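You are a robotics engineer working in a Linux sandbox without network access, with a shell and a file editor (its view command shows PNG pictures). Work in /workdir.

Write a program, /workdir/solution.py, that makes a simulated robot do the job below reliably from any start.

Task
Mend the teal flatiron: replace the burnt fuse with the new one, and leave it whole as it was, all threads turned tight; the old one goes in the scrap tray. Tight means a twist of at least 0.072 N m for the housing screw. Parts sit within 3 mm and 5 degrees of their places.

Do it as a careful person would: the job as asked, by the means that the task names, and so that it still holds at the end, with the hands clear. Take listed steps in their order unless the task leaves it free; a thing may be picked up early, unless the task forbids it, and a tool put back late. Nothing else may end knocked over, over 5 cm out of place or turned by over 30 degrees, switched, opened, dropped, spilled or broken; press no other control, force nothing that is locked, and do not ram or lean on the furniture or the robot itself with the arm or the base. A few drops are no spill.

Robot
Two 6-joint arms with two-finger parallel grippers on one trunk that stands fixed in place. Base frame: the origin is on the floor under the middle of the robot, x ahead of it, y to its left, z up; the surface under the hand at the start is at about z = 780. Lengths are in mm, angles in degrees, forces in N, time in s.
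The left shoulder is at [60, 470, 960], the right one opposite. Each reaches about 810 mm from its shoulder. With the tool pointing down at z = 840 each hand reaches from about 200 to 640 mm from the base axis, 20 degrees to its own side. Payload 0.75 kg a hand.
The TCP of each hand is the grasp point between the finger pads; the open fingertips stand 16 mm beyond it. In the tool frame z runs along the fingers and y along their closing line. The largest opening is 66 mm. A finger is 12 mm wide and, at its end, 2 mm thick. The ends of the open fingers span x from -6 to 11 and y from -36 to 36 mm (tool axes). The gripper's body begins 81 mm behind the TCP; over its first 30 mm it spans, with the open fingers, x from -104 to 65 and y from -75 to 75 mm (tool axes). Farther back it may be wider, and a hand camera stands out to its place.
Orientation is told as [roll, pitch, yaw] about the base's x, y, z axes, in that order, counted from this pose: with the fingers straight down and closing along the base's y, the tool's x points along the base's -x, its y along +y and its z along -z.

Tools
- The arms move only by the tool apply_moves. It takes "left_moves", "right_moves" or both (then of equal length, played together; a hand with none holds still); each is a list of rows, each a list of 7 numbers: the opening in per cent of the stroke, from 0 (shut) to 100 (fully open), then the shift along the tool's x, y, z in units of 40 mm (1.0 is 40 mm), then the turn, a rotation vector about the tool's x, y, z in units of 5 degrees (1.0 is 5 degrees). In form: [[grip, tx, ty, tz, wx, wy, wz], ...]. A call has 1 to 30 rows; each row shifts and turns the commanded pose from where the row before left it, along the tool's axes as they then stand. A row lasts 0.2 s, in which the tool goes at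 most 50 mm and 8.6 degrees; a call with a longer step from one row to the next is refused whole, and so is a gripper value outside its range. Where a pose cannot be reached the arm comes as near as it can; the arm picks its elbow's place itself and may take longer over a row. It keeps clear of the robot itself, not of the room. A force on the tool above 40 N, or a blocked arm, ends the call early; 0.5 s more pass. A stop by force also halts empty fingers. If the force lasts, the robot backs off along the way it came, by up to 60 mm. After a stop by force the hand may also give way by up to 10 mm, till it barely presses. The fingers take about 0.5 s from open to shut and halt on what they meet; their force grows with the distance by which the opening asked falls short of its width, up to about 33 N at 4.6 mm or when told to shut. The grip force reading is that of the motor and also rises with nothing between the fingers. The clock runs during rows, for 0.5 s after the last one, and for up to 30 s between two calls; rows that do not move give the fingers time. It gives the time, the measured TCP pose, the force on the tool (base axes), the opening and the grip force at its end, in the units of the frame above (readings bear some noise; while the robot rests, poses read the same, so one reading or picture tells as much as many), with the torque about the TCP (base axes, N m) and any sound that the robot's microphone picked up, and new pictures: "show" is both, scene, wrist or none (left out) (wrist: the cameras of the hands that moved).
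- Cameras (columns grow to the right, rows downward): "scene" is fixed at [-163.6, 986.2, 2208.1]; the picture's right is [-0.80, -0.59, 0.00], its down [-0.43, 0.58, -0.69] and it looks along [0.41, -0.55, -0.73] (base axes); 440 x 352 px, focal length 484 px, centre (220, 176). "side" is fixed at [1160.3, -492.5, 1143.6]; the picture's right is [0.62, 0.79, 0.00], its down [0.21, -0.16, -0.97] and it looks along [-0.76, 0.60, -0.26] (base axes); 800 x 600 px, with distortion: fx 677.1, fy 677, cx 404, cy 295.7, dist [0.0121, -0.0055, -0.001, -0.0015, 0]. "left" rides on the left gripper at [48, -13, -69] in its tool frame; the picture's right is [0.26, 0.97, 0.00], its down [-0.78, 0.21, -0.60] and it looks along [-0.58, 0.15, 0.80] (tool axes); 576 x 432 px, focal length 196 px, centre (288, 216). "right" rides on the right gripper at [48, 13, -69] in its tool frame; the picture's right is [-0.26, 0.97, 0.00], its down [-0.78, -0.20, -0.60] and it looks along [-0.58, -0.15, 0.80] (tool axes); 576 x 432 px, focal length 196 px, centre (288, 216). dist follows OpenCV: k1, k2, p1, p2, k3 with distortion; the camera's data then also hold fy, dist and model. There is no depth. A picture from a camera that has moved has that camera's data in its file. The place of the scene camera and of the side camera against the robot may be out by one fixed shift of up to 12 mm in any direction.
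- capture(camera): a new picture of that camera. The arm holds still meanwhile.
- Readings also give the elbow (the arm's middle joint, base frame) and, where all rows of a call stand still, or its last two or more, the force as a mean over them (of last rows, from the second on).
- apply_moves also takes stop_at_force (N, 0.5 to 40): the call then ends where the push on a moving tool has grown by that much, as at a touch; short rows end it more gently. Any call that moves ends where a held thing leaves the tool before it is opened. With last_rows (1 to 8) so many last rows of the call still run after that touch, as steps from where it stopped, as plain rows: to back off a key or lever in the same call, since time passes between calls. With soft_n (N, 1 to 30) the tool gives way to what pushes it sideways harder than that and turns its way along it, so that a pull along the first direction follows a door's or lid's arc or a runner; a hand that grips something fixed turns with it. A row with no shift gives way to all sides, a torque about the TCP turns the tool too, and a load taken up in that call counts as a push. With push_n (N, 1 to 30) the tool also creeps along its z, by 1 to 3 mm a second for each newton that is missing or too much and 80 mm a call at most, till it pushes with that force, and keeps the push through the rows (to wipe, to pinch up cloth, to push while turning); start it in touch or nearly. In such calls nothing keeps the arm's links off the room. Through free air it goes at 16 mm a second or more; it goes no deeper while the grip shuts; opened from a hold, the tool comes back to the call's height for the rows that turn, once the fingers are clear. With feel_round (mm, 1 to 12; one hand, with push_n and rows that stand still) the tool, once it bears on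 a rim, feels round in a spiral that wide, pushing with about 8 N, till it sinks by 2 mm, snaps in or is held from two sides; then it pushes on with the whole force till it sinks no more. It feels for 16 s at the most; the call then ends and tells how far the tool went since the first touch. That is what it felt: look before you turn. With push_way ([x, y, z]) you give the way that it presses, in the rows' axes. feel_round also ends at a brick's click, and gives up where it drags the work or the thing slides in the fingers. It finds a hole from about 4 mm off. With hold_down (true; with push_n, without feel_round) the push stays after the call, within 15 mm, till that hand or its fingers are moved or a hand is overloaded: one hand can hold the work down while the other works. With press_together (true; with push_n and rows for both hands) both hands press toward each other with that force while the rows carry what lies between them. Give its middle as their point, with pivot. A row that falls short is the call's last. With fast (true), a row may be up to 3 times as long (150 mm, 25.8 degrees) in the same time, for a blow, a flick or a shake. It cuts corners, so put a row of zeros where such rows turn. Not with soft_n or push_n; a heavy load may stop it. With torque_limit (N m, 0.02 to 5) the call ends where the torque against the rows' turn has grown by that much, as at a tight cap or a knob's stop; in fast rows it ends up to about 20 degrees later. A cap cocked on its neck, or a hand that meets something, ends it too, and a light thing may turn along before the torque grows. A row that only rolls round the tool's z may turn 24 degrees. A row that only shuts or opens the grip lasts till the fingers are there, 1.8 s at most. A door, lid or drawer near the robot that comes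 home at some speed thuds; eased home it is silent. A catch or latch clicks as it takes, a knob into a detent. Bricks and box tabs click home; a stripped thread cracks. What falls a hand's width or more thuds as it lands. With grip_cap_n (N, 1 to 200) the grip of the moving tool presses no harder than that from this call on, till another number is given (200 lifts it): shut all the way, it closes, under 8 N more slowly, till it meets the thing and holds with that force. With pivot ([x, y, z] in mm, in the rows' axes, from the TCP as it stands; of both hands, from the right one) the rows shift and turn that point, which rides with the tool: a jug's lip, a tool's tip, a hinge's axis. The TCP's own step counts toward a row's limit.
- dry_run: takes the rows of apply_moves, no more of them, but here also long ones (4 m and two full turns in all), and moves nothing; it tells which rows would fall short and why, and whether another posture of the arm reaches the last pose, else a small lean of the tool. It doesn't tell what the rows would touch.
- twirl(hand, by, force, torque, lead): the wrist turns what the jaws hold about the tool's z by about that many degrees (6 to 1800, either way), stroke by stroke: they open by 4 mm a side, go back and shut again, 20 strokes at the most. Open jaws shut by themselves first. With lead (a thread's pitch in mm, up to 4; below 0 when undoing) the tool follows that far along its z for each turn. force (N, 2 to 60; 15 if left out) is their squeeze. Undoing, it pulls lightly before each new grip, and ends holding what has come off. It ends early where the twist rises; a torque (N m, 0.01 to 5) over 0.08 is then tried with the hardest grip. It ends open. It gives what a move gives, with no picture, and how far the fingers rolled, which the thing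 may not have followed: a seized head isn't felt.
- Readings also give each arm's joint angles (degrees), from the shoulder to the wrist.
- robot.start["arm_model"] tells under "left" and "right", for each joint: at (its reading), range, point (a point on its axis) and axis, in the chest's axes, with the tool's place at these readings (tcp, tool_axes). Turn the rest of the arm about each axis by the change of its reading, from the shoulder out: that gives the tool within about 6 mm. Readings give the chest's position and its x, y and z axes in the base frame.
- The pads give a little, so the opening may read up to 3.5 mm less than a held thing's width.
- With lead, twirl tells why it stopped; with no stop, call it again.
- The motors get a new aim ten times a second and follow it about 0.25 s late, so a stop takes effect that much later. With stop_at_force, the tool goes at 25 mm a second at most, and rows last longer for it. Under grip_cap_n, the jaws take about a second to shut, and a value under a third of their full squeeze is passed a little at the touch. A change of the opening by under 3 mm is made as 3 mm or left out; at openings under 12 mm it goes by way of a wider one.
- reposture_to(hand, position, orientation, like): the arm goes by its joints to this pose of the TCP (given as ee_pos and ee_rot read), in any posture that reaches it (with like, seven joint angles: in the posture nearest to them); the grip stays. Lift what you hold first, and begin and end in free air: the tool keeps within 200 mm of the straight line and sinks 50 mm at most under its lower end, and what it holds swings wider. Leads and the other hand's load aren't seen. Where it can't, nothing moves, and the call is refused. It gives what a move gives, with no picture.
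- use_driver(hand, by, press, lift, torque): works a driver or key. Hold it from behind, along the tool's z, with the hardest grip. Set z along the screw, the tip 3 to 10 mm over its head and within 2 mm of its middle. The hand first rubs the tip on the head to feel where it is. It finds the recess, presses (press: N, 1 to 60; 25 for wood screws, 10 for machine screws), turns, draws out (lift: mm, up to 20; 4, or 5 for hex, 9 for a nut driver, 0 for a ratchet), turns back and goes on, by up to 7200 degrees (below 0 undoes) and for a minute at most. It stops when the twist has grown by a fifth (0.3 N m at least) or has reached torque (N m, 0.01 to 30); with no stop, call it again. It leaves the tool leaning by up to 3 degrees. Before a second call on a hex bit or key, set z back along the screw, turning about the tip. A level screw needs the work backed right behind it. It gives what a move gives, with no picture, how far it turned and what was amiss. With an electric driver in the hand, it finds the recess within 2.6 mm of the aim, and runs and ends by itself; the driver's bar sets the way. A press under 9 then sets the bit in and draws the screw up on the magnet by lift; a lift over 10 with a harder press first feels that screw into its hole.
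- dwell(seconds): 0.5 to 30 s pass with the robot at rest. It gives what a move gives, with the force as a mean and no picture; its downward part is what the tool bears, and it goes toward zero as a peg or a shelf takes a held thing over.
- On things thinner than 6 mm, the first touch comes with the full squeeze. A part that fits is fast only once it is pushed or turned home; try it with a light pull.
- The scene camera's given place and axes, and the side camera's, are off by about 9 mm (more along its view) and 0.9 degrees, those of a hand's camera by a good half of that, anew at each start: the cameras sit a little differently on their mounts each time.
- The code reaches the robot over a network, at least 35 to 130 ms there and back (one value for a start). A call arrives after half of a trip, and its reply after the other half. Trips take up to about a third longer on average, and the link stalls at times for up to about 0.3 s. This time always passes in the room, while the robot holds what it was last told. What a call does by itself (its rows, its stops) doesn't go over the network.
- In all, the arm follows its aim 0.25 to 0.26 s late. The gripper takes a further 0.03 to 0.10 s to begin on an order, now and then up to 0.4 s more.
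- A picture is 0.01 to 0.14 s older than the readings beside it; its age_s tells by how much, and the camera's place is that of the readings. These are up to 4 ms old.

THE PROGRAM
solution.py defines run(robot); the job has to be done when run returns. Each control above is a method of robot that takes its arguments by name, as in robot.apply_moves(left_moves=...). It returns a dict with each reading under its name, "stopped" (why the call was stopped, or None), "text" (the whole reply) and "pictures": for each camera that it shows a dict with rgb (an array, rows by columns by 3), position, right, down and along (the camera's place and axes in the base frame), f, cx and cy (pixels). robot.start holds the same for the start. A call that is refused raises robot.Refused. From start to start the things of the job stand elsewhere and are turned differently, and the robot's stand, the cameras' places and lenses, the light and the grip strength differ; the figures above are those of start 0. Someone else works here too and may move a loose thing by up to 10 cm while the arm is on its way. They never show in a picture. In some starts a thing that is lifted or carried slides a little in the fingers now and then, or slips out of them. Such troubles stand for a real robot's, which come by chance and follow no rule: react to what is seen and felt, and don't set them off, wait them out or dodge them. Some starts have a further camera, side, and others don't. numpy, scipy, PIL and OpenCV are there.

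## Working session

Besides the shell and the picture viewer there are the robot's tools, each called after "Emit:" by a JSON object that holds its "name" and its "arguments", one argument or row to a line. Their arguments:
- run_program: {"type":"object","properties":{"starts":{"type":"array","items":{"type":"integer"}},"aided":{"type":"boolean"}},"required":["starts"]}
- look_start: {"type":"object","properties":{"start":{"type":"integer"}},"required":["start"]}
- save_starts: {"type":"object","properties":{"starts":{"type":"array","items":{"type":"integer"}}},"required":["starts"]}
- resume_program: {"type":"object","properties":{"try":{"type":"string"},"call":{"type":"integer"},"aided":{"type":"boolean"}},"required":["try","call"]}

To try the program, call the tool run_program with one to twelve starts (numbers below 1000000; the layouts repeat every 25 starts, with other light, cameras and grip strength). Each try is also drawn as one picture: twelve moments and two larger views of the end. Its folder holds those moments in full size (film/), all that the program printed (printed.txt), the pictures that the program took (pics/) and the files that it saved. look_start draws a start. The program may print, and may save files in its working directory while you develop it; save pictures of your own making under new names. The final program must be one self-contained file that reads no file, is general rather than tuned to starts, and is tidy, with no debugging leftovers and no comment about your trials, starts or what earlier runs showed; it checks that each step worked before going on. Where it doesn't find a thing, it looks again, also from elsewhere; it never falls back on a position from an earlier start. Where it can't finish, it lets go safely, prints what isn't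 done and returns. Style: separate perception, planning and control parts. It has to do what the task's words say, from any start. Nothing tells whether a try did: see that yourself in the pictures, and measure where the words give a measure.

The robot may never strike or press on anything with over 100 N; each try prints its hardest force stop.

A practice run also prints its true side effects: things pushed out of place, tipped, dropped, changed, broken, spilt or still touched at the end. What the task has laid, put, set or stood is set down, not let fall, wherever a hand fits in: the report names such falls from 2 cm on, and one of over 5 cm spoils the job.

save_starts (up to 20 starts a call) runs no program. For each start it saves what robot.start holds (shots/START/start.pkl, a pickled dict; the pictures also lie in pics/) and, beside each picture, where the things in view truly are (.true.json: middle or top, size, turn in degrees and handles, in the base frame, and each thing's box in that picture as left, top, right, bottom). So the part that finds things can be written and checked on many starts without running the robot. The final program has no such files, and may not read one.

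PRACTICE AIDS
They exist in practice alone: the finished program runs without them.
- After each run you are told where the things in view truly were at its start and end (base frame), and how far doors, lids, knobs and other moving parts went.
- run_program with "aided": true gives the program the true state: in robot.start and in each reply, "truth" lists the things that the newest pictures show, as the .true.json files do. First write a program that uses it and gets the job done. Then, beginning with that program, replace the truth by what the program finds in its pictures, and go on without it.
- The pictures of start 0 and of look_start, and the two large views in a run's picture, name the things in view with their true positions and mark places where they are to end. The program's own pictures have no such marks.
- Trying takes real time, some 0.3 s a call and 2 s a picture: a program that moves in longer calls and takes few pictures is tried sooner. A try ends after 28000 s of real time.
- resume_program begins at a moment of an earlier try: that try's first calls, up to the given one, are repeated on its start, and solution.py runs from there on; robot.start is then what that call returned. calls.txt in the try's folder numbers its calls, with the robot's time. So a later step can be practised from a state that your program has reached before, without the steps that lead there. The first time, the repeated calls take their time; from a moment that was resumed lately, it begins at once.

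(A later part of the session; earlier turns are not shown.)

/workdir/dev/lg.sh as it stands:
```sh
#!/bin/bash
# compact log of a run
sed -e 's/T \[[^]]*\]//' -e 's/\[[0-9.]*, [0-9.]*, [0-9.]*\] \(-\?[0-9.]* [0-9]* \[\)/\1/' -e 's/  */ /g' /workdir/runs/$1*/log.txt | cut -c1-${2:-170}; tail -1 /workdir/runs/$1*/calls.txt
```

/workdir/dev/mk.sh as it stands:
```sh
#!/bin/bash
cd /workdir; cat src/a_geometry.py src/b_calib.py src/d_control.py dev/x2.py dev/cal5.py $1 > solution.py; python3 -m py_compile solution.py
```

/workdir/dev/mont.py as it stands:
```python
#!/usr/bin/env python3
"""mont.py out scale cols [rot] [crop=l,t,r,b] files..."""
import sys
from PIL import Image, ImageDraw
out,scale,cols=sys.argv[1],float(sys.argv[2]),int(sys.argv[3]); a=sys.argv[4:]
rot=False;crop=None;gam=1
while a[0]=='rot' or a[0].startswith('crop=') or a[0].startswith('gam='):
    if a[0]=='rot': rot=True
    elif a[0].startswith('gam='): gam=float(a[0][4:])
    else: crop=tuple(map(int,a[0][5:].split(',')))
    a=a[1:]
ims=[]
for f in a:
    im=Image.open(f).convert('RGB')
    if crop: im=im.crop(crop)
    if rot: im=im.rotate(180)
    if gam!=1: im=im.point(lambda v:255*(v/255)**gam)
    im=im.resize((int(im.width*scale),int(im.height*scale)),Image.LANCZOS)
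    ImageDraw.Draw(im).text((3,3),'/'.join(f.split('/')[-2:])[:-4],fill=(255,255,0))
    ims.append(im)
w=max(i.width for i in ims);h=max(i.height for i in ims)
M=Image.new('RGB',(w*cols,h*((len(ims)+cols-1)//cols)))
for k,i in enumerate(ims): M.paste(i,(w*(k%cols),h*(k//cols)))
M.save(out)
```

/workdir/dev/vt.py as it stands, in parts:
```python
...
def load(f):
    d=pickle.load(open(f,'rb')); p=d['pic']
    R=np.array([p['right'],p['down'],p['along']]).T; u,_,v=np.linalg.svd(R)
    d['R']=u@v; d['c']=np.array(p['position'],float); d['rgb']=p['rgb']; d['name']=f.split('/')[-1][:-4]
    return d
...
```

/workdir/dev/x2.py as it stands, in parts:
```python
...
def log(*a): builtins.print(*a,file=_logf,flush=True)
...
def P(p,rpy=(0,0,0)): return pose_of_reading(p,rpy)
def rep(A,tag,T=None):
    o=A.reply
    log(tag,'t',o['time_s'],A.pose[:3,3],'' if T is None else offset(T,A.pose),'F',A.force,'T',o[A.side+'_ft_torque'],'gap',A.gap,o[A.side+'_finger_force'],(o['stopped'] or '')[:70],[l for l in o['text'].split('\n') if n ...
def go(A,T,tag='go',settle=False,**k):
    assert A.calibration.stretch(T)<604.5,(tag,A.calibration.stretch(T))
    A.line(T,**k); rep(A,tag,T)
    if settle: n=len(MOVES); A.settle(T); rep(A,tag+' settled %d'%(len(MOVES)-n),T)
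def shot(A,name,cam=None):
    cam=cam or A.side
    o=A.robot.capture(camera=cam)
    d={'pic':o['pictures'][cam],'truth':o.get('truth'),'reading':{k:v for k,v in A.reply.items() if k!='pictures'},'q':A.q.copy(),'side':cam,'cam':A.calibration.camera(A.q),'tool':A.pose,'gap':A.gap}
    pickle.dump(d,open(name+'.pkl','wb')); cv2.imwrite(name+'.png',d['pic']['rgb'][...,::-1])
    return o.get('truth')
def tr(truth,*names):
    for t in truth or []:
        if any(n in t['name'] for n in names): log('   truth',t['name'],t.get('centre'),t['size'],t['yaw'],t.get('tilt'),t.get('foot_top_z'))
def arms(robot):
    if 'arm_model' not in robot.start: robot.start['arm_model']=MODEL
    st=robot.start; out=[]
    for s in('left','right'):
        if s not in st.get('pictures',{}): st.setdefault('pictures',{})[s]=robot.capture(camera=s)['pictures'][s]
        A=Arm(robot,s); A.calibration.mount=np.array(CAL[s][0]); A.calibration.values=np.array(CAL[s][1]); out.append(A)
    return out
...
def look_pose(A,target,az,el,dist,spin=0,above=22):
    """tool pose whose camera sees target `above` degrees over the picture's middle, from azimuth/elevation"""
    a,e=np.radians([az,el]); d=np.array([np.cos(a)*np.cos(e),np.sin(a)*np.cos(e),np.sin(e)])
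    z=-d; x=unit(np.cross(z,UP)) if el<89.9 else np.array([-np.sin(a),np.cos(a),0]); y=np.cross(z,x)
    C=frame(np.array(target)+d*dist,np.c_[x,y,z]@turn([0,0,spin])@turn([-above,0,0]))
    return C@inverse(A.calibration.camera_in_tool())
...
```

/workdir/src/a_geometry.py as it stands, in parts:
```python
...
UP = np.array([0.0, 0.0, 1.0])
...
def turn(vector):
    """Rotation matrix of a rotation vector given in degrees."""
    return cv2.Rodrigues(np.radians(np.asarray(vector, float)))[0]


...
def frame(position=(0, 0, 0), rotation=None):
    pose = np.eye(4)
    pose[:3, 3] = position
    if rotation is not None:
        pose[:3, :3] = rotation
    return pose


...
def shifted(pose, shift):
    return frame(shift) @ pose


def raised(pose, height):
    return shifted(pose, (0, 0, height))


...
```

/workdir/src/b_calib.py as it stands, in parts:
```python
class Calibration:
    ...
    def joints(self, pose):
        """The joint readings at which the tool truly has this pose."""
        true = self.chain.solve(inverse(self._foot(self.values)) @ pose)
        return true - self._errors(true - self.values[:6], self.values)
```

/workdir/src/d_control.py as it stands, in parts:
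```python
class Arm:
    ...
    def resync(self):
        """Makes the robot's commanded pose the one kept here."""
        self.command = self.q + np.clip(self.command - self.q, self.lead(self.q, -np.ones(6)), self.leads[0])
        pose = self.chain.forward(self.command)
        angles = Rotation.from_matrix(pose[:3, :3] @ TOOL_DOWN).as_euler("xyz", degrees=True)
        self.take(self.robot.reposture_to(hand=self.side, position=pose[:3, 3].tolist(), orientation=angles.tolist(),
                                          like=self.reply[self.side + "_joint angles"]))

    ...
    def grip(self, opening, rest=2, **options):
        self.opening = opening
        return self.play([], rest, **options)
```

View /workdir/start0/pics/000_scene.png

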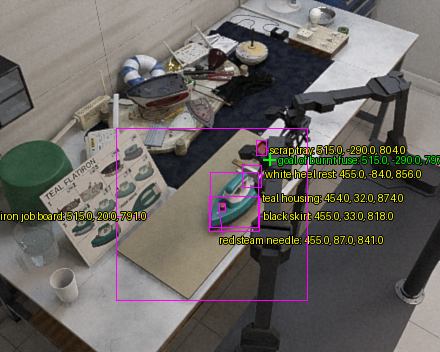

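View /workdir/start0/pics/000_side.png

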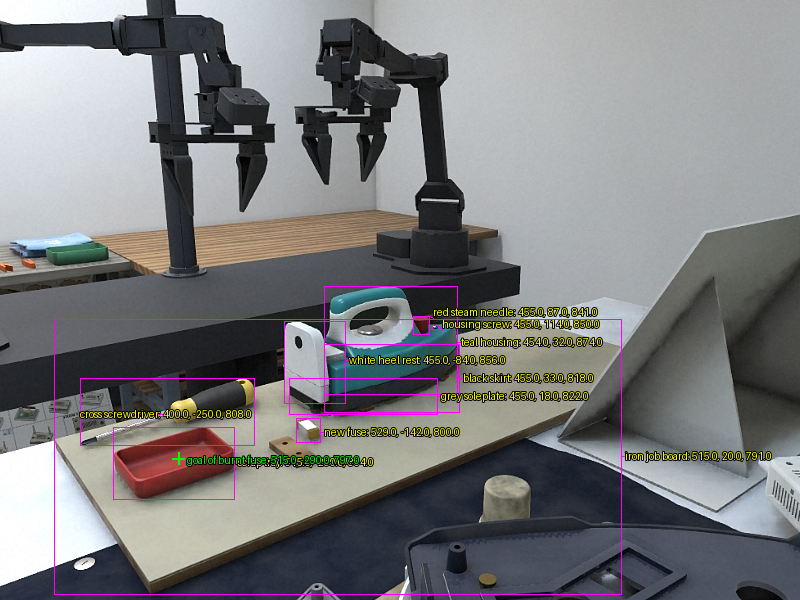

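```bash
cd /workdir
cat dev/e34.py; cat dev/e32.py; dev/lg.sh 043 200 | tail -70; cat dev/vt.py; cat shots/5/pics/*scene.true.json | head -c 3000
```

```text
def ramp(L,op,steps,tag):
    L.resync(); c=L.command[5]; out=[]; q0=L.q[5]
    for s in steps:
        rows(L,[[op,0,0,0,0,0,s/5]]); c+=s; t=[tz(L)]; lag=[c-L.q[5]]
        for k in range(2): L.take(L.robot.dwell(seconds=.5)); t.append(tz(L)); lag.append(c-L.q[5])
        out.append('%.2f/%.2f:%.3f'%(lag[0],lag[-1],np.mean(t)))
    log('##',tag,'moved %.1f'%(L.q[5]-q0),' '.join(out)); L.command=L.q.copy()
def run(robot):
    L,R=arms(robot); L.opening=14; R.opening=66; L.grip(14); L.resync()
    S=np.array([353.3,218,0]); G=lambda z,a=0:roll(TP(S+[0,-2.,z],-90,0,90),a)
    go(L,G(875),step=5); ramp(L,21,[.3]*7+[-.3]*7+[2,2,2,-2,-2,-2],'free')
    L.resync(); go(L,G(857),step=5); L.settle(G(854.6),(.4,.4,.5)); L.grip(0,rest=3); rep(L,'grip')
    ramp(L,0,[.4]*6+[1,1,2,4],'screw+'); log(scr(L,217)); 
    L.resync(); L.grip(14); go(L,G(857),step=5); L.settle(G(854.6),(.4,.4,.5)); L.grip(0,rest=3); rep(L,'grip')
    ramp(L,0,[-.4]*6+[-1,-1,-2,-4],'screw-'); log(scr(L,217))
    L.resync(); L.grip(14); go(L,G(960)); L.grip(60); Y=[0,0,-90]; go(L,P([354,118,976],Y)); go(L,P([354,118,915],Y),step=10,settle=True); L.grip(0,rest=3)
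    ramp(L,0,[.4]*5+[-.4]*10+[.4]*5,'handle')
    for lim in (.02,.05,.1):
        res=[]
        for d in (.5,.8,1.1,1.4,1.8,2.3):
            L.command=L.q.copy(); L.resync(); t0=tz(L); q0=L.q[5]; o=rows(L,[[0,0,0,0,0,0,d/10]]*2+[[0]*7],torque_limit=lim); res.append('%.1f:%.2f:%.2f>%.2f%s'%(d,L.q[5]-q0,t0,tz(L),' STOP' if o['stopped'] else ''))
            if o['stopped']: break
        log('## lim',lim,res)
def power(L,S,lean,x,p,mode,a,lim=None):
    base=TP([0,0,0],-90,lean,90); low=apply(base,[[7.6,0,16.6],[-2.3,0,16.6]])[:,2].min(); hx=apply(base,[x,0,16.6])
    base=shifted(base,[-hx[0],-hx[1],853.9-low])
    if mode=='v': G=lambda b:frame(S,turn([0,0,-b]))@base
    else: G=lambda b:shifted(roll(base,b),S)
    L.resync(); go(L,raised(G(-a),3)); L.settle(raised(G(-a),.4),(.4,.4,.5),tries=5); e=offset(G(-a),L.pose)[:3]
    L.shift([0,0,-p/2],rest=0); L.grip(0,grip_cap_n=200,rest=2); p0=L.pose[:3,3]; f0=L.force.copy()
    J=L.chain.forward(L.q,True)[1]; dn=np.linalg.solve(J,[0,0,-p/2,0,0,0]); q0=L.calibration.joints(G(-a)); c0=L.command.copy(); qs=L.q.copy()
    tot=L.calibration.joints(G(a))-q0; ld=L.lead(L.q,tot)-(c0-L.q); ld[[1,2,4]]=0; ld[np.abs(tot)<.3]=0
    cm=[c0+dn+ld+L.calibration.joints(G(b))-q0 for b in np.linspace(-a,a,5)[1:]]
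    L.play(cm,**({'torque_limit':lim} if lim else {})); o=L.reply; t=shot(L,'h')
    s=[x for x in t if x['name']=='housing screw' and abs(x['centre'][1]-S[1])<30][0]; h=[x for x in t if 'teal' in x['name']][0]
    log('##',lean,x,p,mode,a,lim,'e',e,'F',f0[2],L.force[2],'z',p0[2].round(1),L.pose[2,3].round(1),tz(L),'roll',(L.q[5]-qs[5]).round(1),L.gap,s['centre'][:2],'yaw',s['yaw']-h['yaw'],[h[:40] for h in heard(o)])
    L.grip(14); return np.array([(S[0]+s['centre'][0])/2,(S[1]+s['centre'][1])/2,0])
def run(robot):
    L,R=arms(robot); L.opening=14; R.opening=66; L.grip(14); L.resync()
    s=scr(L,217); log(s); S=np.array(s[0][0])*[1,1,0]
    for v in [(10,4,3,'v'),(10,4,3,'r'),(21,5.5,3,'v'),(21,4,3,'r'),(10,4,7,'v')]:
        for a,lim in ((-18,None),(12,None),(12,None),(12,None),(12,.05)):
            S=power(L,S,*v,a,lim)
go t 621.3 [353.6 216.2 890.8] [ 0.3 0.2 -0.2 0.1 0.1 0.1] F [-2.8 2.6 0.1] gap 13.7 0.0 
## free moved 0.1 0.21/0.21:-0.011 0.32/0.33:-0.010 0.38/0.28:-0.030 0.48/0.45:-0.017 0.61/0.59:-0.003 0.29/0.29:-0.033 0.59/0.61:-0.043 0.32/0.28:-0.023 -0.02/-0.03:-0.006 0.20/0.20:-0.010 -0.11/-0.1
go t 683.7 [353.6 215.8 872.9] [ 0.3 -0.2 -0.1 -0. 0.1 0.1] F [ 0.9 -1. 2. ] gap 13.7 0.1 
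grip t 689.1 [353.5 216.3 870.7] F [ 2.3 -0.9 -0.3] gap 7.3 33.1 
## screw+ moved 9.6 0.03/-0.12:-0.003 0.24/0.23:-0.005 0.37/0.24:-0.014 0.65/0.42:-0.031 0.44/0.03:-0.030 0.43/0.47:-0.011 0.33/-0.07:-0.046 0.57/0.38:-0.068 0.73/0.55:-0.064 0.86/0.66:-0.060
[([353.0, 217.0, 852.0], 78.0, 1, [844.0, 859.0])]
go t 722.6 [353.5 215.6 873.9] [ 0.2 -0.4 0.9 0.1 0.1 0.1] F [-2.1 3.3 -0.9] gap 13.7 0.1 
grip t 725.0 [353.6 215.8 870.6] F [-2.5 2.4 0.7] gap 7.3 33.1 
## screw- moved -10.3 0.05/0.16:-0.013 -0.13/0.27:0.010 -0.14/-0.14:-0.006 -0.24/-0.12:0.013 -0.12/0.04:-0.009 -0.35/-0.35:0.024 -0.32/-0.01:-0.010 -0.15/0.05:-0.017 -0.35/-0.05:-0.001 -0.17/0.08:-0.0
[([353.0, 218.0, 850.0], 78.0, 0, [843.0, 858.0])]
go t 759.5 [352.3 216.2 978.1] [-1. 0.2 2.1 -0.1 -0. 0.2] F [-0.3 -0.8 -2.7] gap 14.3 0.0 
go t 762.3 [354.2 119.6 975.7] [ 0.2 1.6 -0.3 0. 0.1 0. ] F [-2.7 3.8 -1.9] gap 59.9 0.1 
go t 764.5 [353.7 117.7 913.7] [-0.3 -0.3 -1.3 0.1 -0. 0.1] F [-0.2 -0.6 1.7] gap 59.9 0.1 
go settled 0 t 764.5 [353.7 117.7 913.7] [-0.3 -0.3 -1.3 0.1 -0. 0.1] F [-0.2 -0.6 1.7] gap 59.9 0.1 
## handle moved -0.4 0.46/0.45:-0.092 0.85/0.85:-0.185 1.25/1.19:-0.324 1.55/1.55:-0.294 1.96/1.87:-0.437 1.46/1.35:-0.305 0.94/0.96:-0.194 0.56/0.56:-0.180 0.16/0.19:-0.078 -0.21/-0.15:0.006 -0.56/-0
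## lim 0.02 ['0.5:0.00:0.03>0.00 STOP']
## lim 0.05 ['0.5:-0.00:0.02>0.02 STOP']
## lim 0.1 ['0.5:0.00:-0.05>-0.10', '0.8:0.00:0.01>-0.02 STOP']
777 834.1 s apply_moves
import numpy as np, pickle, cv2, glob, sys
sys.path.insert(0,'/workdir/dev')
from xlib import R_rpy, rpy_R
from scipy.spatial.transform import Rotation as Rot
def load(f):
    d=pickle.load(open(f,'rb')); p=d['pic']
    R=np.array([p['right'],p['down'],p['along']]).T; u,_,v=np.linalg.svd(R)
    d['R']=u@v; d['c']=np.array(p['position'],float); d['rgb']=p['rgb']; d['name']=f.split('/')[-1][:-4]
    return d
def proj(X,R,c,f=196.):
    Y=(np.asarray(X,float)-c)@R
    return Y[...,:2]/Y[...,2:]*f+[288,216],Y[...,2]
def draw(im,X,R,c,col=(255,0,255),s=1,r=1):
    u,z=proj(X,R,c)
    for a,b in zip(u,z):
        if b>5 and abs(a).max()<5000: cv2.circle(im,(int(round(a[0]*s*8)),int(round(a[1]*s*8))),int(r*8),col,-1,cv2.LINE_AA,3)
def seg(a,b,n=60): return np.linspace(a,b,n)
def circ(c,r,n=24):
    t=np.linspace(0,2*np.pi,n,endpoint=False); return np.array(c)+r*np.c_[np.cos(t),np.sin(t),0*t]
def mont(ims,cols,out):
    h=max(i.shape[0] for i in ims);w=max(i.shape[1] for i in ims)
    M=np.zeros((h*((len(ims)+cols-1)//cols),w*cols,3),np.uint8)
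    for k,i in enumerate(ims): M[h*(k//cols):h*(k//cols)+i.shape[0],w*(k%cols):w*(k%cols)+i.shape[1]]=i
    cv2.imwrite(out,M[...,::-1])
{"time_s": 0.0, "things": [{"name": "black skirt", "centre": [355.0, 133.0, 818.0], "size": [249.0, 122.0, 35.0], "yaw": 90.0, "tilt": 0, "foot_top_z": [800.0, 836.0], "box": [202, 194, 231, 237]}, {"name": "teal housing", "centre": [354.0, 132.0, 874.0], "size": [247.0, 119.0, 105.0], "yaw": 90.0, "tilt": 0, "foot_top_z": [821.0, 927.0], "box": [202, 178, 249, 233]}, {"name": "new fuse", "centre": [461.0, -13.0, 800.0], "size": [12.0, 36.0, 13.0], "yaw": -53.0, "tilt": 0, "foot_top_z": [794.0, 807.0]}, {"name": "housing screw", "centre": [355.0, 214.0, 850.0], "size": [9.0, 9.0, 15.0], "yaw": 90.0, "tilt": 0, "foot_top_z": [843.0, 858.0]}, {"name": "red steam needle", "centre": [355.0, 187.0, 841.0], "size": [22.0, 22.0, 66.0], "yaw": 90.0, "tilt": 0, "foot_top_z": [808.0, 875.0], "box": [210, 183, 216, 191]}, {"name": "white heel rest", "centre": [355.0, 16.0, 856.0], "size": [47.0, 90.0, 85.0], "yaw": 90.0, "tilt": 0, "foot_top_z": [813.0, 898.0], "box": [229, 210, 254, 236]}, {"name": "scrap", "top": [415.0, -190.0, 797.0], "size": [94.0, 74.0], "yaw": -90.0}, {"name": "cross screwdriver", "centre": [300.0, -150.0, 808.0], "size": [204.0, 34.0, 31.0], "yaw": -90.0, "tilt": 1, "foot_top_z": [792.0, 823.0], "handles": [[300.0, -93.0, 807.0]], "box": [235, 244, 275, 293]}, {"name": "scrap tray", "centre": [415.0, -190.0, 804.0], "size": [100.0, 80.0, 22.0], "yaw": -90.0, "tilt": 0, "foot_top_z": [793.0, 816.0], "box": [286, 244, 309, 278]}, {"name": "grey soleplate", "centre": [355.0, 118.0, 822.0], "size": [253.0, 106.0, 58.0], "yaw": 90.0, "tilt": 0, "foot_top_z": [792.0, 851.0], "box": [235, 227, 251, 237]}, {"name": "iron job board",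 "centre": [415.0, 120.0, 791.0], "size": [780.0, 320.0, 20.0], "yaw": -90.0, "tilt": 0, "foot_top_z": [780.0, 803.0], "box": [149, 131, 342, 303]}]}
```

```bash
cd /workdir && cat > dev/e35.py <<'E'
def H(p,az,rollang=0,el=0):
    """horizontal tool pointing to azimuth az, tool +x down"""
    a=np.radians(az); z=np.array([np.cos(a),np.sin(a),0]); x=-UP
    return frame(p,np.c_[x,np.cross(z,x),z]@turn([0,0,rollang]))
def run(robot):
    L,R=arms(robot); L.resync(); R.resync(); R.opening=66
    go(L,raised(L.pose,150))
    Y=[0,0,-90]
    go(R,P([300,-160,960],Y)); log(R.q); t=shot(R,'d0'); tr(t,'driver')
    go(R,P([300,-125,880],Y)); shot(R,'d1')
    go(R,P([300,-125,814],Y),step=10,settle=True); shot(R,'d2'); R.grip(0,rest=3); rep(R,'grip')
    go(R,P([300,-125,900],Y),step=15); t=shot(R,'d3'); tr(t,'driver')
    go(R,P([300,-125,1030],Y),settle=True); t=shot(R,'d4'); tr(t,'driver')
    L.grip(66); go(L,shifted(L.pose,[0,0,60]))
    T=H([300,20,1025],-90); log(L.q,L.calibration.joints(T)); go(L,T,settle=True); t=shot(L,'d5'); tr(t,'driver')
    robot.capture(camera='side')
E
dev/mk.sh dev/e35.py
```

```text
(no output)
```

Emit:
{"name": "resume_program", "arguments": {
  "try": "012_start5",
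  "call": 69,
  "aided": true
}}

```text
start 5: the program ran to its end; ended at 126 s after 31 calls; force stops 0; side effects: ti driver is still touched; picture: runs/044_start5/film.png
truly, at the start (base frame, mm): black skirt middle [355.0, 133.0, 818.0], turned 90.0 degrees; teal housing middle [354.0, 132.0, 874.0], turned 90.0 degrees; new fuse middle [461.0, -13.0, 800.0], turned -53.0 degrees; housing screw middle [355.0, 214.0, 850.0], turned 90.0 degrees; red steam needle middle [355.0, 187.0, 841.0], turned 90.0 degrees; white heel rest middle [355.0, 16.0, 856.0], turned 90.0 degrees; scrap top [415.0, -190.0, 797.0], turned -90.0 degrees; cross screwdriver middle [300.0, -150.0, 808.0], turned -90.0 degrees; scrap tray middle [415.0, -190.0, 804.0], turned -90.0 degrees; grey soleplate middle [355.0, 118.0, 822.0], turned 90.0 degrees; iron job board middle [415.0, 120.0, 791.0], turned -90.0 degrees
truly, at the end (base frame, mm): black skirt middle [355.0, 140.0, 818.0], turned 91.0 degrees; teal housing middle [355.0, 139.0, 874.0], turned 91.0 degrees; new fuse middle [461.0, -13.0, 800.0], turned -53.0 degrees; housing screw middle [356.0, 32.0, 850.0], turned 91.0 degrees; housing screw middle [354.0, 221.0, 850.0], turned 91.0 degrees; red steam needle middle [354.0, 194.0, 841.0], turned 91.0 degrees; white heel rest middle [498.0, 418.0, 837.0], turned 91.0 degrees; scrap top [415.0, -190.0, 797.0], turned -90.0 degrees; cross screwdriver middle [298.0, -148.0, 1024.0], turned -90.0 degrees; grey soleplate middle [355.0, 125.0, 822.0], turned 91.0 degrees; scrap tray middle [415.0, -190.0, 804.0], turned -90.0 degrees; iron job board middle [415.0, 120.0, 791.0], turned -90.0 degrees
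```

```bash
cd /workdir && dev/lg.sh 044; ls runs/044_start5/pics | tail -3; python3 dev/mont.py v/m.png 0.9 3 runs/044_start5/d[0-5].png
```

```text
go t 95.9 [ 353.2 217.9 1040.9] [-0.4 1. 1.4 -0.1 -0.2 -0.2] F [ 0.2 0.1 -2.8] gap 19.6 0.0 
go t 99.3 [ 300.6 -160.3 959.2] [ 0.6 -0.3 -0.8 0. 0.1 0.2] F [-2.5 -3.9 -1.4] gap 66.1 0.0 
[ 50.7 9.3 97.7 2.6 75.2 143.9]
 truth cross screwdriver [300.0, -150.0, 808.0] -90.0 1 [792.0, 823.0]
go t 101.0 [ 302. -125.1 878.7] [ 2. -0.1 -1.3 0.2 -0.1 0.1] F [-1. -1.7 0.3] gap 66.1 0.0 
go t 103.3 [ 300.8 -123.7 813.8] [ 0.8 1.3 -0.2 0.4 -0. 0.2] F [0.5 1.6 1.5] gap 66.1 0.0 
go settled 3 t 106.3 [ 299.8 -125.5 812.7] [-0.2 -0.5 -1.3 -0. 0.1 0.1] F [ 1.6 2.7 -1.4] gap 66.1 0.0 
grip t 107.8 [ 299.7 -125.5 813.1] F [ 2.4 2.9 -0.4] gap 28.0 32.2 
go t 109.8 [ 298.6 -126.3 898.2] [-1.4 -1.3 -1.8 -0.3 0. 0. ] F [-1.1 0.4 -3.3] gap 28.0 32.5 
 truth cross screwdriver [298.0, -151.0, 893.0] -90.0 1 [877.0, 909.0]
go t 111.9 [ 299. -126.3 1027.9] [-1. -1.3 -2.1 -0.3 0.4 -0. ] F [-1.1 -0.2 -3.2] gap 28.0 33.3 
go settled 4 t 115.9 [ 300.2 -125. 1030.5] [ 0.2 0. 0.5 0. 0.1 -0. ] F [-1.9 -3.2 -2.2] gap 28.0 32.8 
 truth cross screwdriver [297.0, -149.0, 1025.0] -90.0 1 [1009.0, 1041.0]
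go t 118.6 [ 352.5 218.1 1108.1] [-0.4 -0.3 1.8 0.1 0.1 -0. ] F [-2.1 2.7 -2.9] gap 66.1 0.1 
[-41.4 4.6 74.9 0.4 99.3 49.4] [ -46.8 14.2 120.6 -127.1 59. 146.7]
go t 122.0 [ 300.6 19.2 1023.1] [ 0.6 -0.8 -1.9 0.5 -0.1 -0.1] F [-0.3 -0.3 1.2] gap 66.1 0.0 
go settled 4 t 126.0 [ 300.4 20.1 1025.9] [ 0.4 0.1 0.9 0.3 -0. 0.1] F [ 2.5 -2.8 -1.3] gap 66.1 0.0 
 truth cross screwdriver [298.0, -148.0, 1024.0] -90.0 1 [1008.0, 1041.0]
100 126.2 s capture
121_left.png
122_side.json
122_side.png
```

View /workdir/v/m.png

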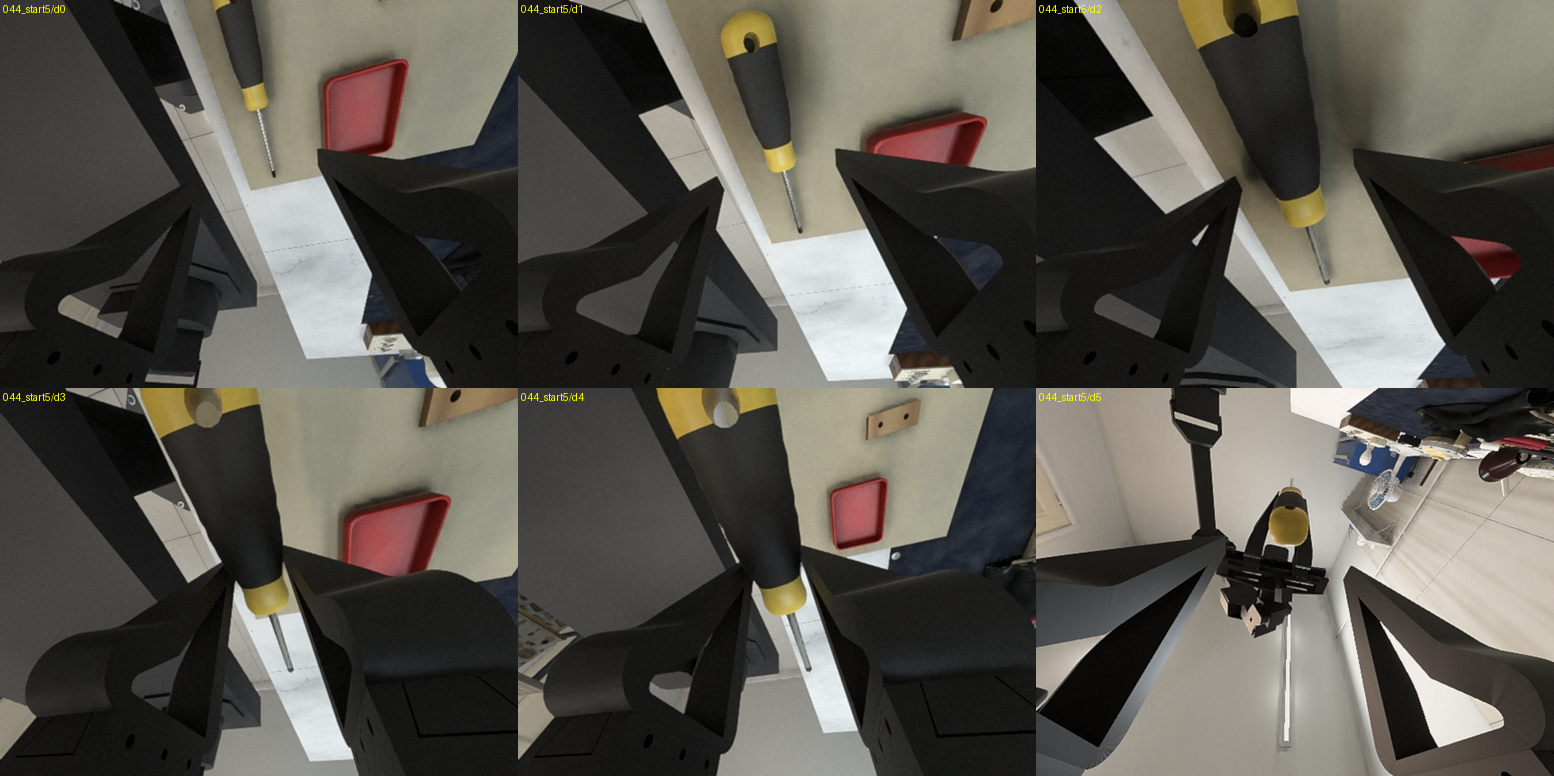

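```bash
cd /workdir && cat > dev/e36.py <<'E'
def H(p,az,rollang=0,el=0):
    a=np.radians(az); z=np.array([np.cos(a),np.sin(a),0]); x=-UP
    return frame(p,np.c_[x,np.cross(z,x),z]@turn([0,0,rollang]))
def run(robot):
    L,R=arms(robot); L.resync(); R.opening=0; L.opening=66
    T=H([298,-82,1025],-90); go(L,T,step=15,settle=True); shot(L,'d0'); robot.capture(camera='side')
    L.grip(0,rest=3); rep(L,'grip'); R.resync(); R.grip(66,rest=3); go(R,raised(R.pose,70)); rep(L,'held'); t=shot(L,'d1'); tr(t,'driver')
    go(R,P([330,-220,1100],[0,0,-30]))
    go(L,shifted(L.pose,[0,120,100]))
    go(L,P([354,221,1090],[0,0,0]),settle=True); t=shot(L,'d2'); tr(t,'driver'); log(L.q)
    go(L,P([354,221,1045],[0,0,0]),settle=True); t=shot(L,'d3'); tr(t,'driver','screw')
    robot.capture(camera='side')
E
dev/mk.sh dev/e36.py
```

```text
(no output)
```

Emit:
{"name": "resume_program", "arguments": {
  "try": "044_start5",
  "call": 100,
  "aided": true
}}

```text
start 5: the program ran to its end; ended at 154 s after 25 calls; force stops 0; side effects: ti driver is still touched; picture: runs/045_start5/film.png
truly, at the start (base frame, mm): black skirt middle [355.0, 133.0, 818.0], turned 90.0 degrees; teal housing middle [354.0, 132.0, 874.0], turned 90.0 degrees; new fuse middle [461.0, -13.0, 800.0], turned -53.0 degrees; housing screw middle [355.0, 214.0, 850.0], turned 90.0 degrees; red steam needle middle [355.0, 187.0, 841.0], turned 90.0 degrees; white heel rest middle [355.0, 16.0, 856.0], turned 90.0 degrees; scrap top [415.0, -190.0, 797.0], turned -90.0 degrees; cross screwdriver middle [300.0, -150.0, 808.0], turned -90.0 degrees; scrap tray middle [415.0, -190.0, 804.0], turned -90.0 degrees; grey soleplate middle [355.0, 118.0, 822.0], turned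 90.0 degrees; iron job board middle [415.0, 120.0, 791.0], turned -90.0 degrees
truly, at the end (base frame, mm): black skirt middle [355.0, 140.0, 818.0], turned 91.0 degrees; teal housing middle [355.0, 139.0, 874.0], turned 91.0 degrees; new fuse middle [461.0, -13.0, 800.0], turned -53.0 degrees; housing screw middle [356.0, 32.0, 850.0], turned 91.0 degrees; housing screw middle [354.0, 221.0, 850.0], turned 91.0 degrees; red steam needle middle [354.0, 194.0, 841.0], turned 91.0 degrees; white heel rest middle [498.0, 418.0, 837.0], turned 91.0 degrees; scrap top [415.0, -190.0, 797.0], turned -90.0 degrees; cross screwdriver middle [347.0, 222.0, 976.0], turned -154.0 degrees; grey soleplate middle [355.0, 125.0, 822.0], turned 91.0 degrees; iron job board middle [415.0, 120.0, 791.0], turned -90.0 degrees; scrap tray middle [415.0, -190.0, 804.0], turned -90.0 degrees; iron leaflet middle [695.0, 400.0, 913.0], turned -90.0 degrees
```

```bash
cd /workdir && dev/lg.sh 045; python3 dev/mont.py v/m.png 0.8 3 runs/045_start5/d[0-5].png runs/045_start5/pics/*side.png
```

```text
go t 129.4 [ 298.3 -82.2 1021.7] [ 0.3 -0.2 -3.3 0.6 -0.3 -0.1] F [-1.4 3.8 0.6] gap 66.1 0.0 
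go settled 6 t 135.6 [ 297.9 -81.5 1027.1] [-0.1 0.5 2.1 0.1 -0.2 0.3] F [ 1.1 -2.7 -2.5] gap 66.1 0.0 
grip t 138.0 [ 298.9 -81.1 1027.5] F [ 2. -2.3 -0.9] gap 32.8 22.0 
go t 141.6 [ 298.9 -124.9 1098.4] [-0.6 -1.2 -0.6 -0.1 0. -0.3] F [-4.4 -4.2 -2.9] gap 65.8 0.0 
held t 138.0 [ 298.9 -81.1 1027.5] F [ 2. -2.3 -0.9] gap 32.8 22.0 
 truth cross screwdriver [296.0, -148.0, 1024.0] -89.0 1 [1007.0, 1041.0]
go t 144.3 [ 330.8 -218.7 1100. ] [ 0.8 1.3 0. 0.1 -0.2 0.1] F [3.6 3.5 2.4] gap 65.8 0.0 
go t 146.5 [ 297.6 38.6 1128.3] [-1.3 -0.3 0.8 0.1 -0.2 -0. ] F [ 3.1 -2.8 -0.6] gap 32.8 22.9 
go t 151.1 [ 353.4 221. 1088.4] [-0.6 -0. -1.6 -0.2 0.1 -0.1] F [-2.1 2.7 -3. ] gap 32.8 21.8 
go settled 1 t 152.1 [ 354. 221.5 1089.2] [-0. 0.5 -0.8 -0. 0.3 0.1] F [-3.6 2.7 -3.6] gap 32.8 23.0 
 truth cross screwdriver [346.0, 222.0, 1022.0] -164.0 91 [920.0, 1124.0]
[-40.7 4.1 79.2 0. 95.8 -40.4]
go t 153.4 [ 354.4 221.5 1043.7] [ 0.4 0.5 -1.3 -0. -0. 0.1] F [ 4.1 -2.7 1. ] gap 32.8 22.0 
go settled 0 t 153.4 [ 354.4 221.5 1043.7] [ 0.4 0.5 -1.3 -0. -0. 0.1] F [ 4.1 -2.7 1. ] gap 32.8 22.0 
 truth housing screw [356.0, 32.0, 850.0] 91.0 0 [843.0, 858.0]
 truth housing screw [354.0, 221.0, 850.0] 91.0 0 [843.0, 858.0]
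 truth cross screwdriver [347.0, 222.0, 976.0] -154.0 91 [874.0, 1079.0]
125 153.6 s capture
```

View /workdir/v/m.png

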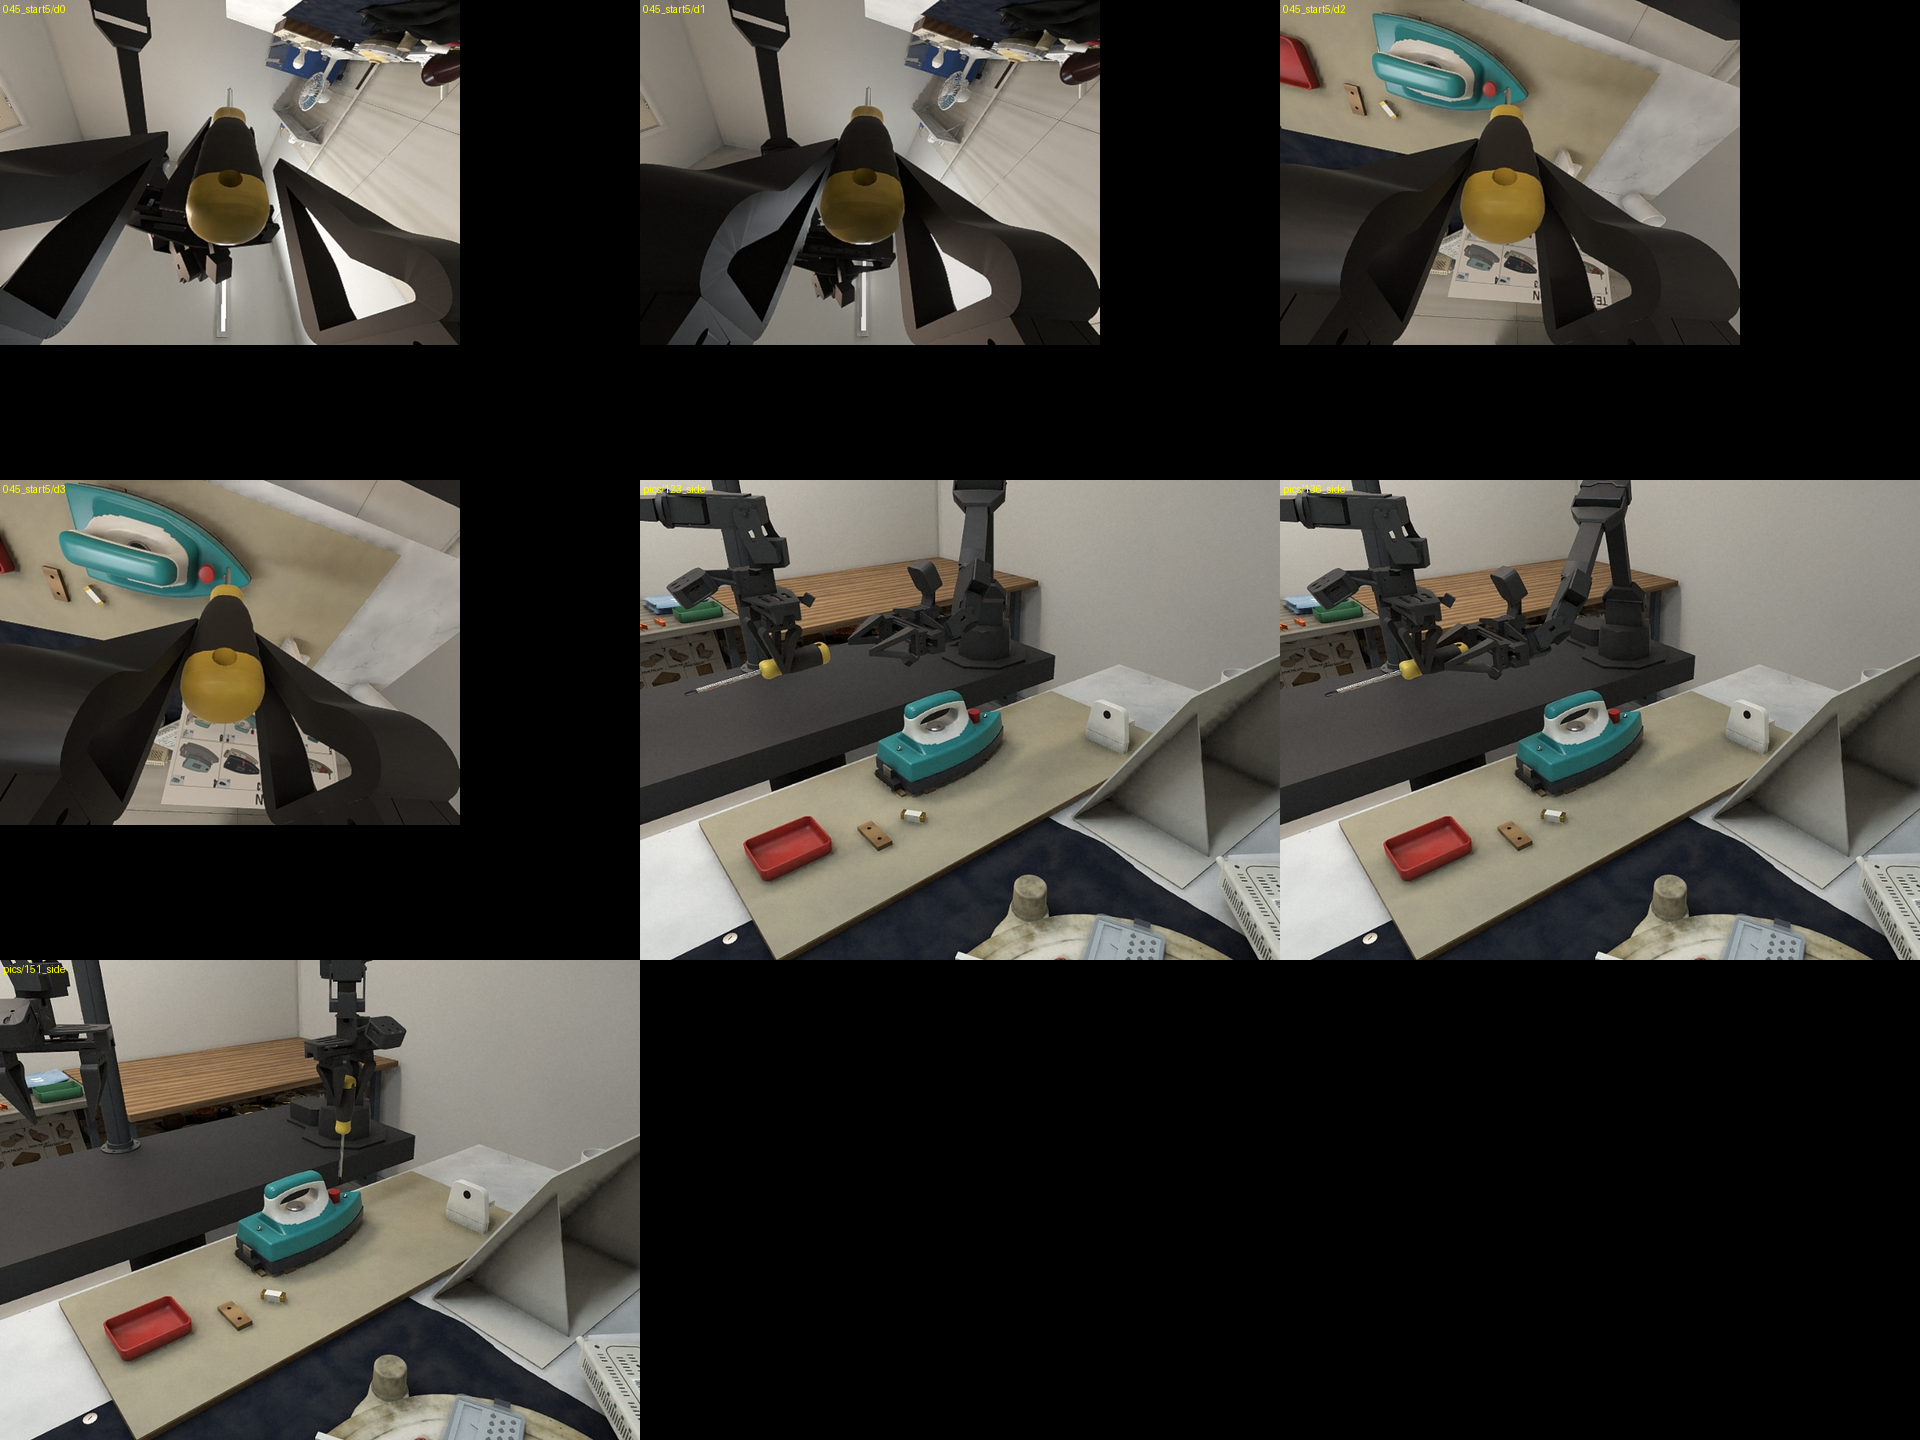

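```bash
cd /workdir && python3 dev/mont.py v/m.png 8 2 crop=255,90,315,150 runs/045_start5/d[23].png; python3 - <<'E'
import pickle,numpy as np
d=pickle.load(open('runs/045_start5/d3.pkl','rb')); C=d['cam']
for X in ([354,221,858],[345.5,221,874]):
    Y=(np.array(X)-C[:3,3])@C[:3,:3]; print(Y[:2]/Y[2]*196+[288,216],Y[2])
print(d['tool'].round(3))
E
```

```text
[283.35544666 121.9227864 ] 231.00162277418914
[285.08489033 116.87417222] 213.28464543863902
[[-1.000000e+00 -1.000000e-03  0.000000e+00  3.543940e+02]
 [-1.000000e-03  1.000000e+00 -0.000000e+00  2.214890e+02]
 [-0.000000e+00 -0.000000e+00 -1.000000e+00  1.043713e+03]
 [ 0.000000e+00  0.000000e+00  0.000000e+00  1.000000e+00]]
```

View /workdir/v/m.png

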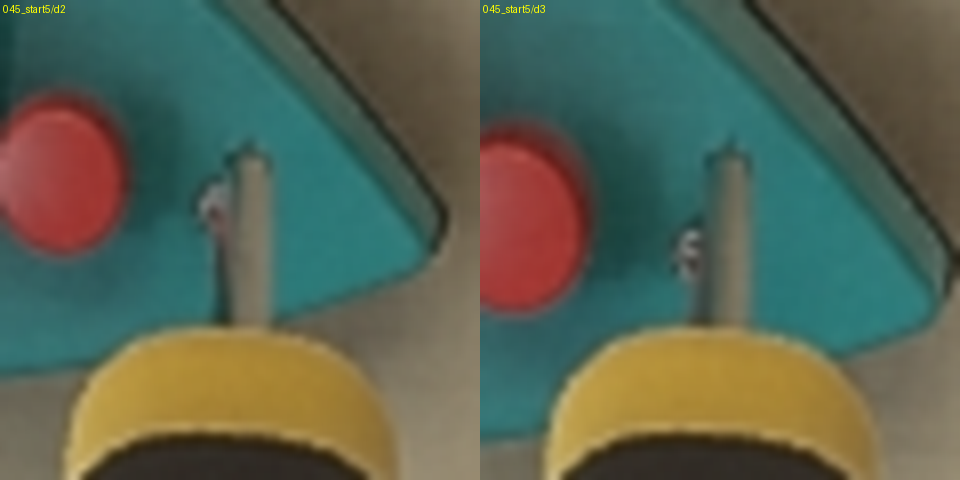

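```bash
cd /workdir && cat > dev/e36.py <<'E'
def H(p,az,rollang=0,el=0):
    a=np.radians(az); z=np.array([np.cos(a),np.sin(a),0]); x=-UP
    return frame(p,np.c_[x,np.cross(z,x),z]@turn([0,el,0])@turn([0,0,rollang]))
def run(robot):
    L,R=arms(robot); L.resync(); R.opening=0; L.opening=66
    T=H([298,-86,1019.5],-90,0,4.2); go(L,T,step=15,settle=True)
    L.grip(0,rest=3,grip_cap_n=200); rep(L,'grip',T); R.resync(); R.grip(66,rest=3); go(R,raised(R.pose,70)); t=shot(L,'d1'); tr(t,'driver')
    go(R,P([330,-220,1100],[0,0,-30]))
    go(L,shifted(L.pose,[0,120,100]))
    go(L,P([354,221,1090],[0,0,0]))
    go(L,P([354,221,1036],[0,0,0]),settle=True); t=shot(L,'d3'); tr(t,'driver','screw')
    go(R,look_pose(R,[354,221,870],-20,25,150)) if 0 else 0
    robot.capture(camera='side')
E
dev/mk.sh dev/e36.py
```

```text
(no output)
```

Emit:
{"name": "resume_program", "arguments": {
  "try": "044_start5",
  "call": 100,
  "aided": true
}}

```text
start 5: the program ran to its end; ended at 153 s after 22 calls; force stops 0; side effects: ti driver is still touched; picture: runs/046_start5/film.png
truly, at the start (base frame, mm): black skirt middle [355.0, 133.0, 818.0], turned 90.0 degrees; teal housing middle [354.0, 132.0, 874.0], turned 90.0 degrees; new fuse middle [461.0, -13.0, 800.0], turned -53.0 degrees; housing screw middle [355.0, 214.0, 850.0], turned 90.0 degrees; red steam needle middle [355.0, 187.0, 841.0], turned 90.0 degrees; white heel rest middle [355.0, 16.0, 856.0], turned 90.0 degrees; scrap top [415.0, -190.0, 797.0], turned -90.0 degrees; cross screwdriver middle [300.0, -150.0, 808.0], turned -90.0 degrees; scrap tray middle [415.0, -190.0, 804.0], turned -90.0 degrees; grey soleplate middle [355.0, 118.0, 822.0], turned 90.0 degrees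; iron job board middle [415.0, 120.0, 791.0], turned -90.0 degrees
truly, at the end (base frame, mm): black skirt middle [355.0, 140.0, 818.0], turned 91.0 degrees; teal housing middle [355.0, 139.0, 874.0], turned 91.0 degrees; new fuse middle [461.0, -13.0, 800.0], turned -53.0 degrees; housing screw middle [356.0, 32.0, 850.0], turned 91.0 degrees; housing screw middle [354.0, 221.0, 850.0], turned 91.0 degrees; red steam needle middle [354.0, 194.0, 841.0], turned 91.0 degrees; white heel rest middle [498.0, 418.0, 837.0], turned 91.0 degrees; scrap top [415.0, -190.0, 797.0], turned -90.0 degrees; cross screwdriver middle [362.0, 222.0, 974.0], turned -5.0 degrees; grey soleplate middle [355.0, 125.0, 822.0], turned 91.0 degrees; iron job board middle [415.0, 120.0, 791.0], turned -90.0 degrees; scrap tray middle [415.0, -190.0, 804.0], turned -90.0 degrees; iron leaflet middle [695.0, 400.0, 913.0], turned -90.0 degrees
```

```bash
cd /workdir && dev/lg.sh 046; python3 dev/mont.py v/a.png 5 1 crop=240,90,330,180 runs/046_start5/d3.png; python3 dev/mont.py v/b.png 1.8 1 crop=330,70,530,320 $(ls runs/046_start5/pics/*side.png | tail -1); python3 dev/mont.py v/m.png 1 2 v/a.png v/b.png
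```

```text
go t 129.6 [ 297.6 -85.6 1015. ] [-0.4 0.4 -4.5 0.4 -0.1 0.1] F [-1.6 4.2 1.7] gap 66.1 0.0 
go settled 4 t 133.6 [ 297.8 -85.5 1018.1] [-0.2 0.5 -1.4 -0. -0.1 0.1] F [ 1. -1. 1.6] gap 66.1 0.0 
grip t 135.0 [ 298.7 -85.2 1017.5] [ 0.7 0.8 -2. 0. 0. 0.2] F [-0.1 -0.5 2.1] gap 31.1 33.7 
go t 138.6 [ 298.5 -125.7 1096. ] [-1.1 -1.6 -2.7 -0. 0.1 -0. ] F [-3.8 -4.8 -3.4] gap 65.8 0.0 
 truth cross screwdriver [297.0, -148.0, 1021.0] -90.0 1 [1003.0, 1039.0]
go t 141.3 [ 330. -220.1 1099.5] [ 0. -0.1 -0.5 -0.1 -0.1 -0. ] F [4.3 3.7 3.1] gap 65.8 0.0 
go t 143.5 [ 296.5 35.4 1118.5] [-2.2 0.6 1. -0.1 -0.6 -0. ] F [ 2.5 -3.3 -1.5] gap 31.1 32.8 
go t 147.9 [ 354.4 220.4 1089. ] [ 0.4 -0.6 -1. 0.2 -0. -0. ] F [-2.7 1.6 -3.4] gap 31.1 32.1 
go t 149.3 [ 354.6 219.6 1033.8] [ 0.6 -1.4 -2.2 -0.1 0.3 0.3] F [ 0.1 -0.5 -0.2] gap 31.1 33.5 
go settled 3 t 152.3 [ 353.8 221.2 1036.3] [-0.2 0.2 0.3 -0.2 -0.2 -0.2] F [ 3. -1. 0.4] gap 31.1 32.7 
 truth housing screw [356.0, 32.0, 850.0] 91.0 0 [843.0, 858.0]
 truth housing screw [354.0, 221.0, 850.0] 91.0 0 [843.0, 858.0]
 truth cross screwdriver [362.0, 222.0, 974.0] -5.0 86 [871.0, 1077.0]
122 152.5 s capture
```

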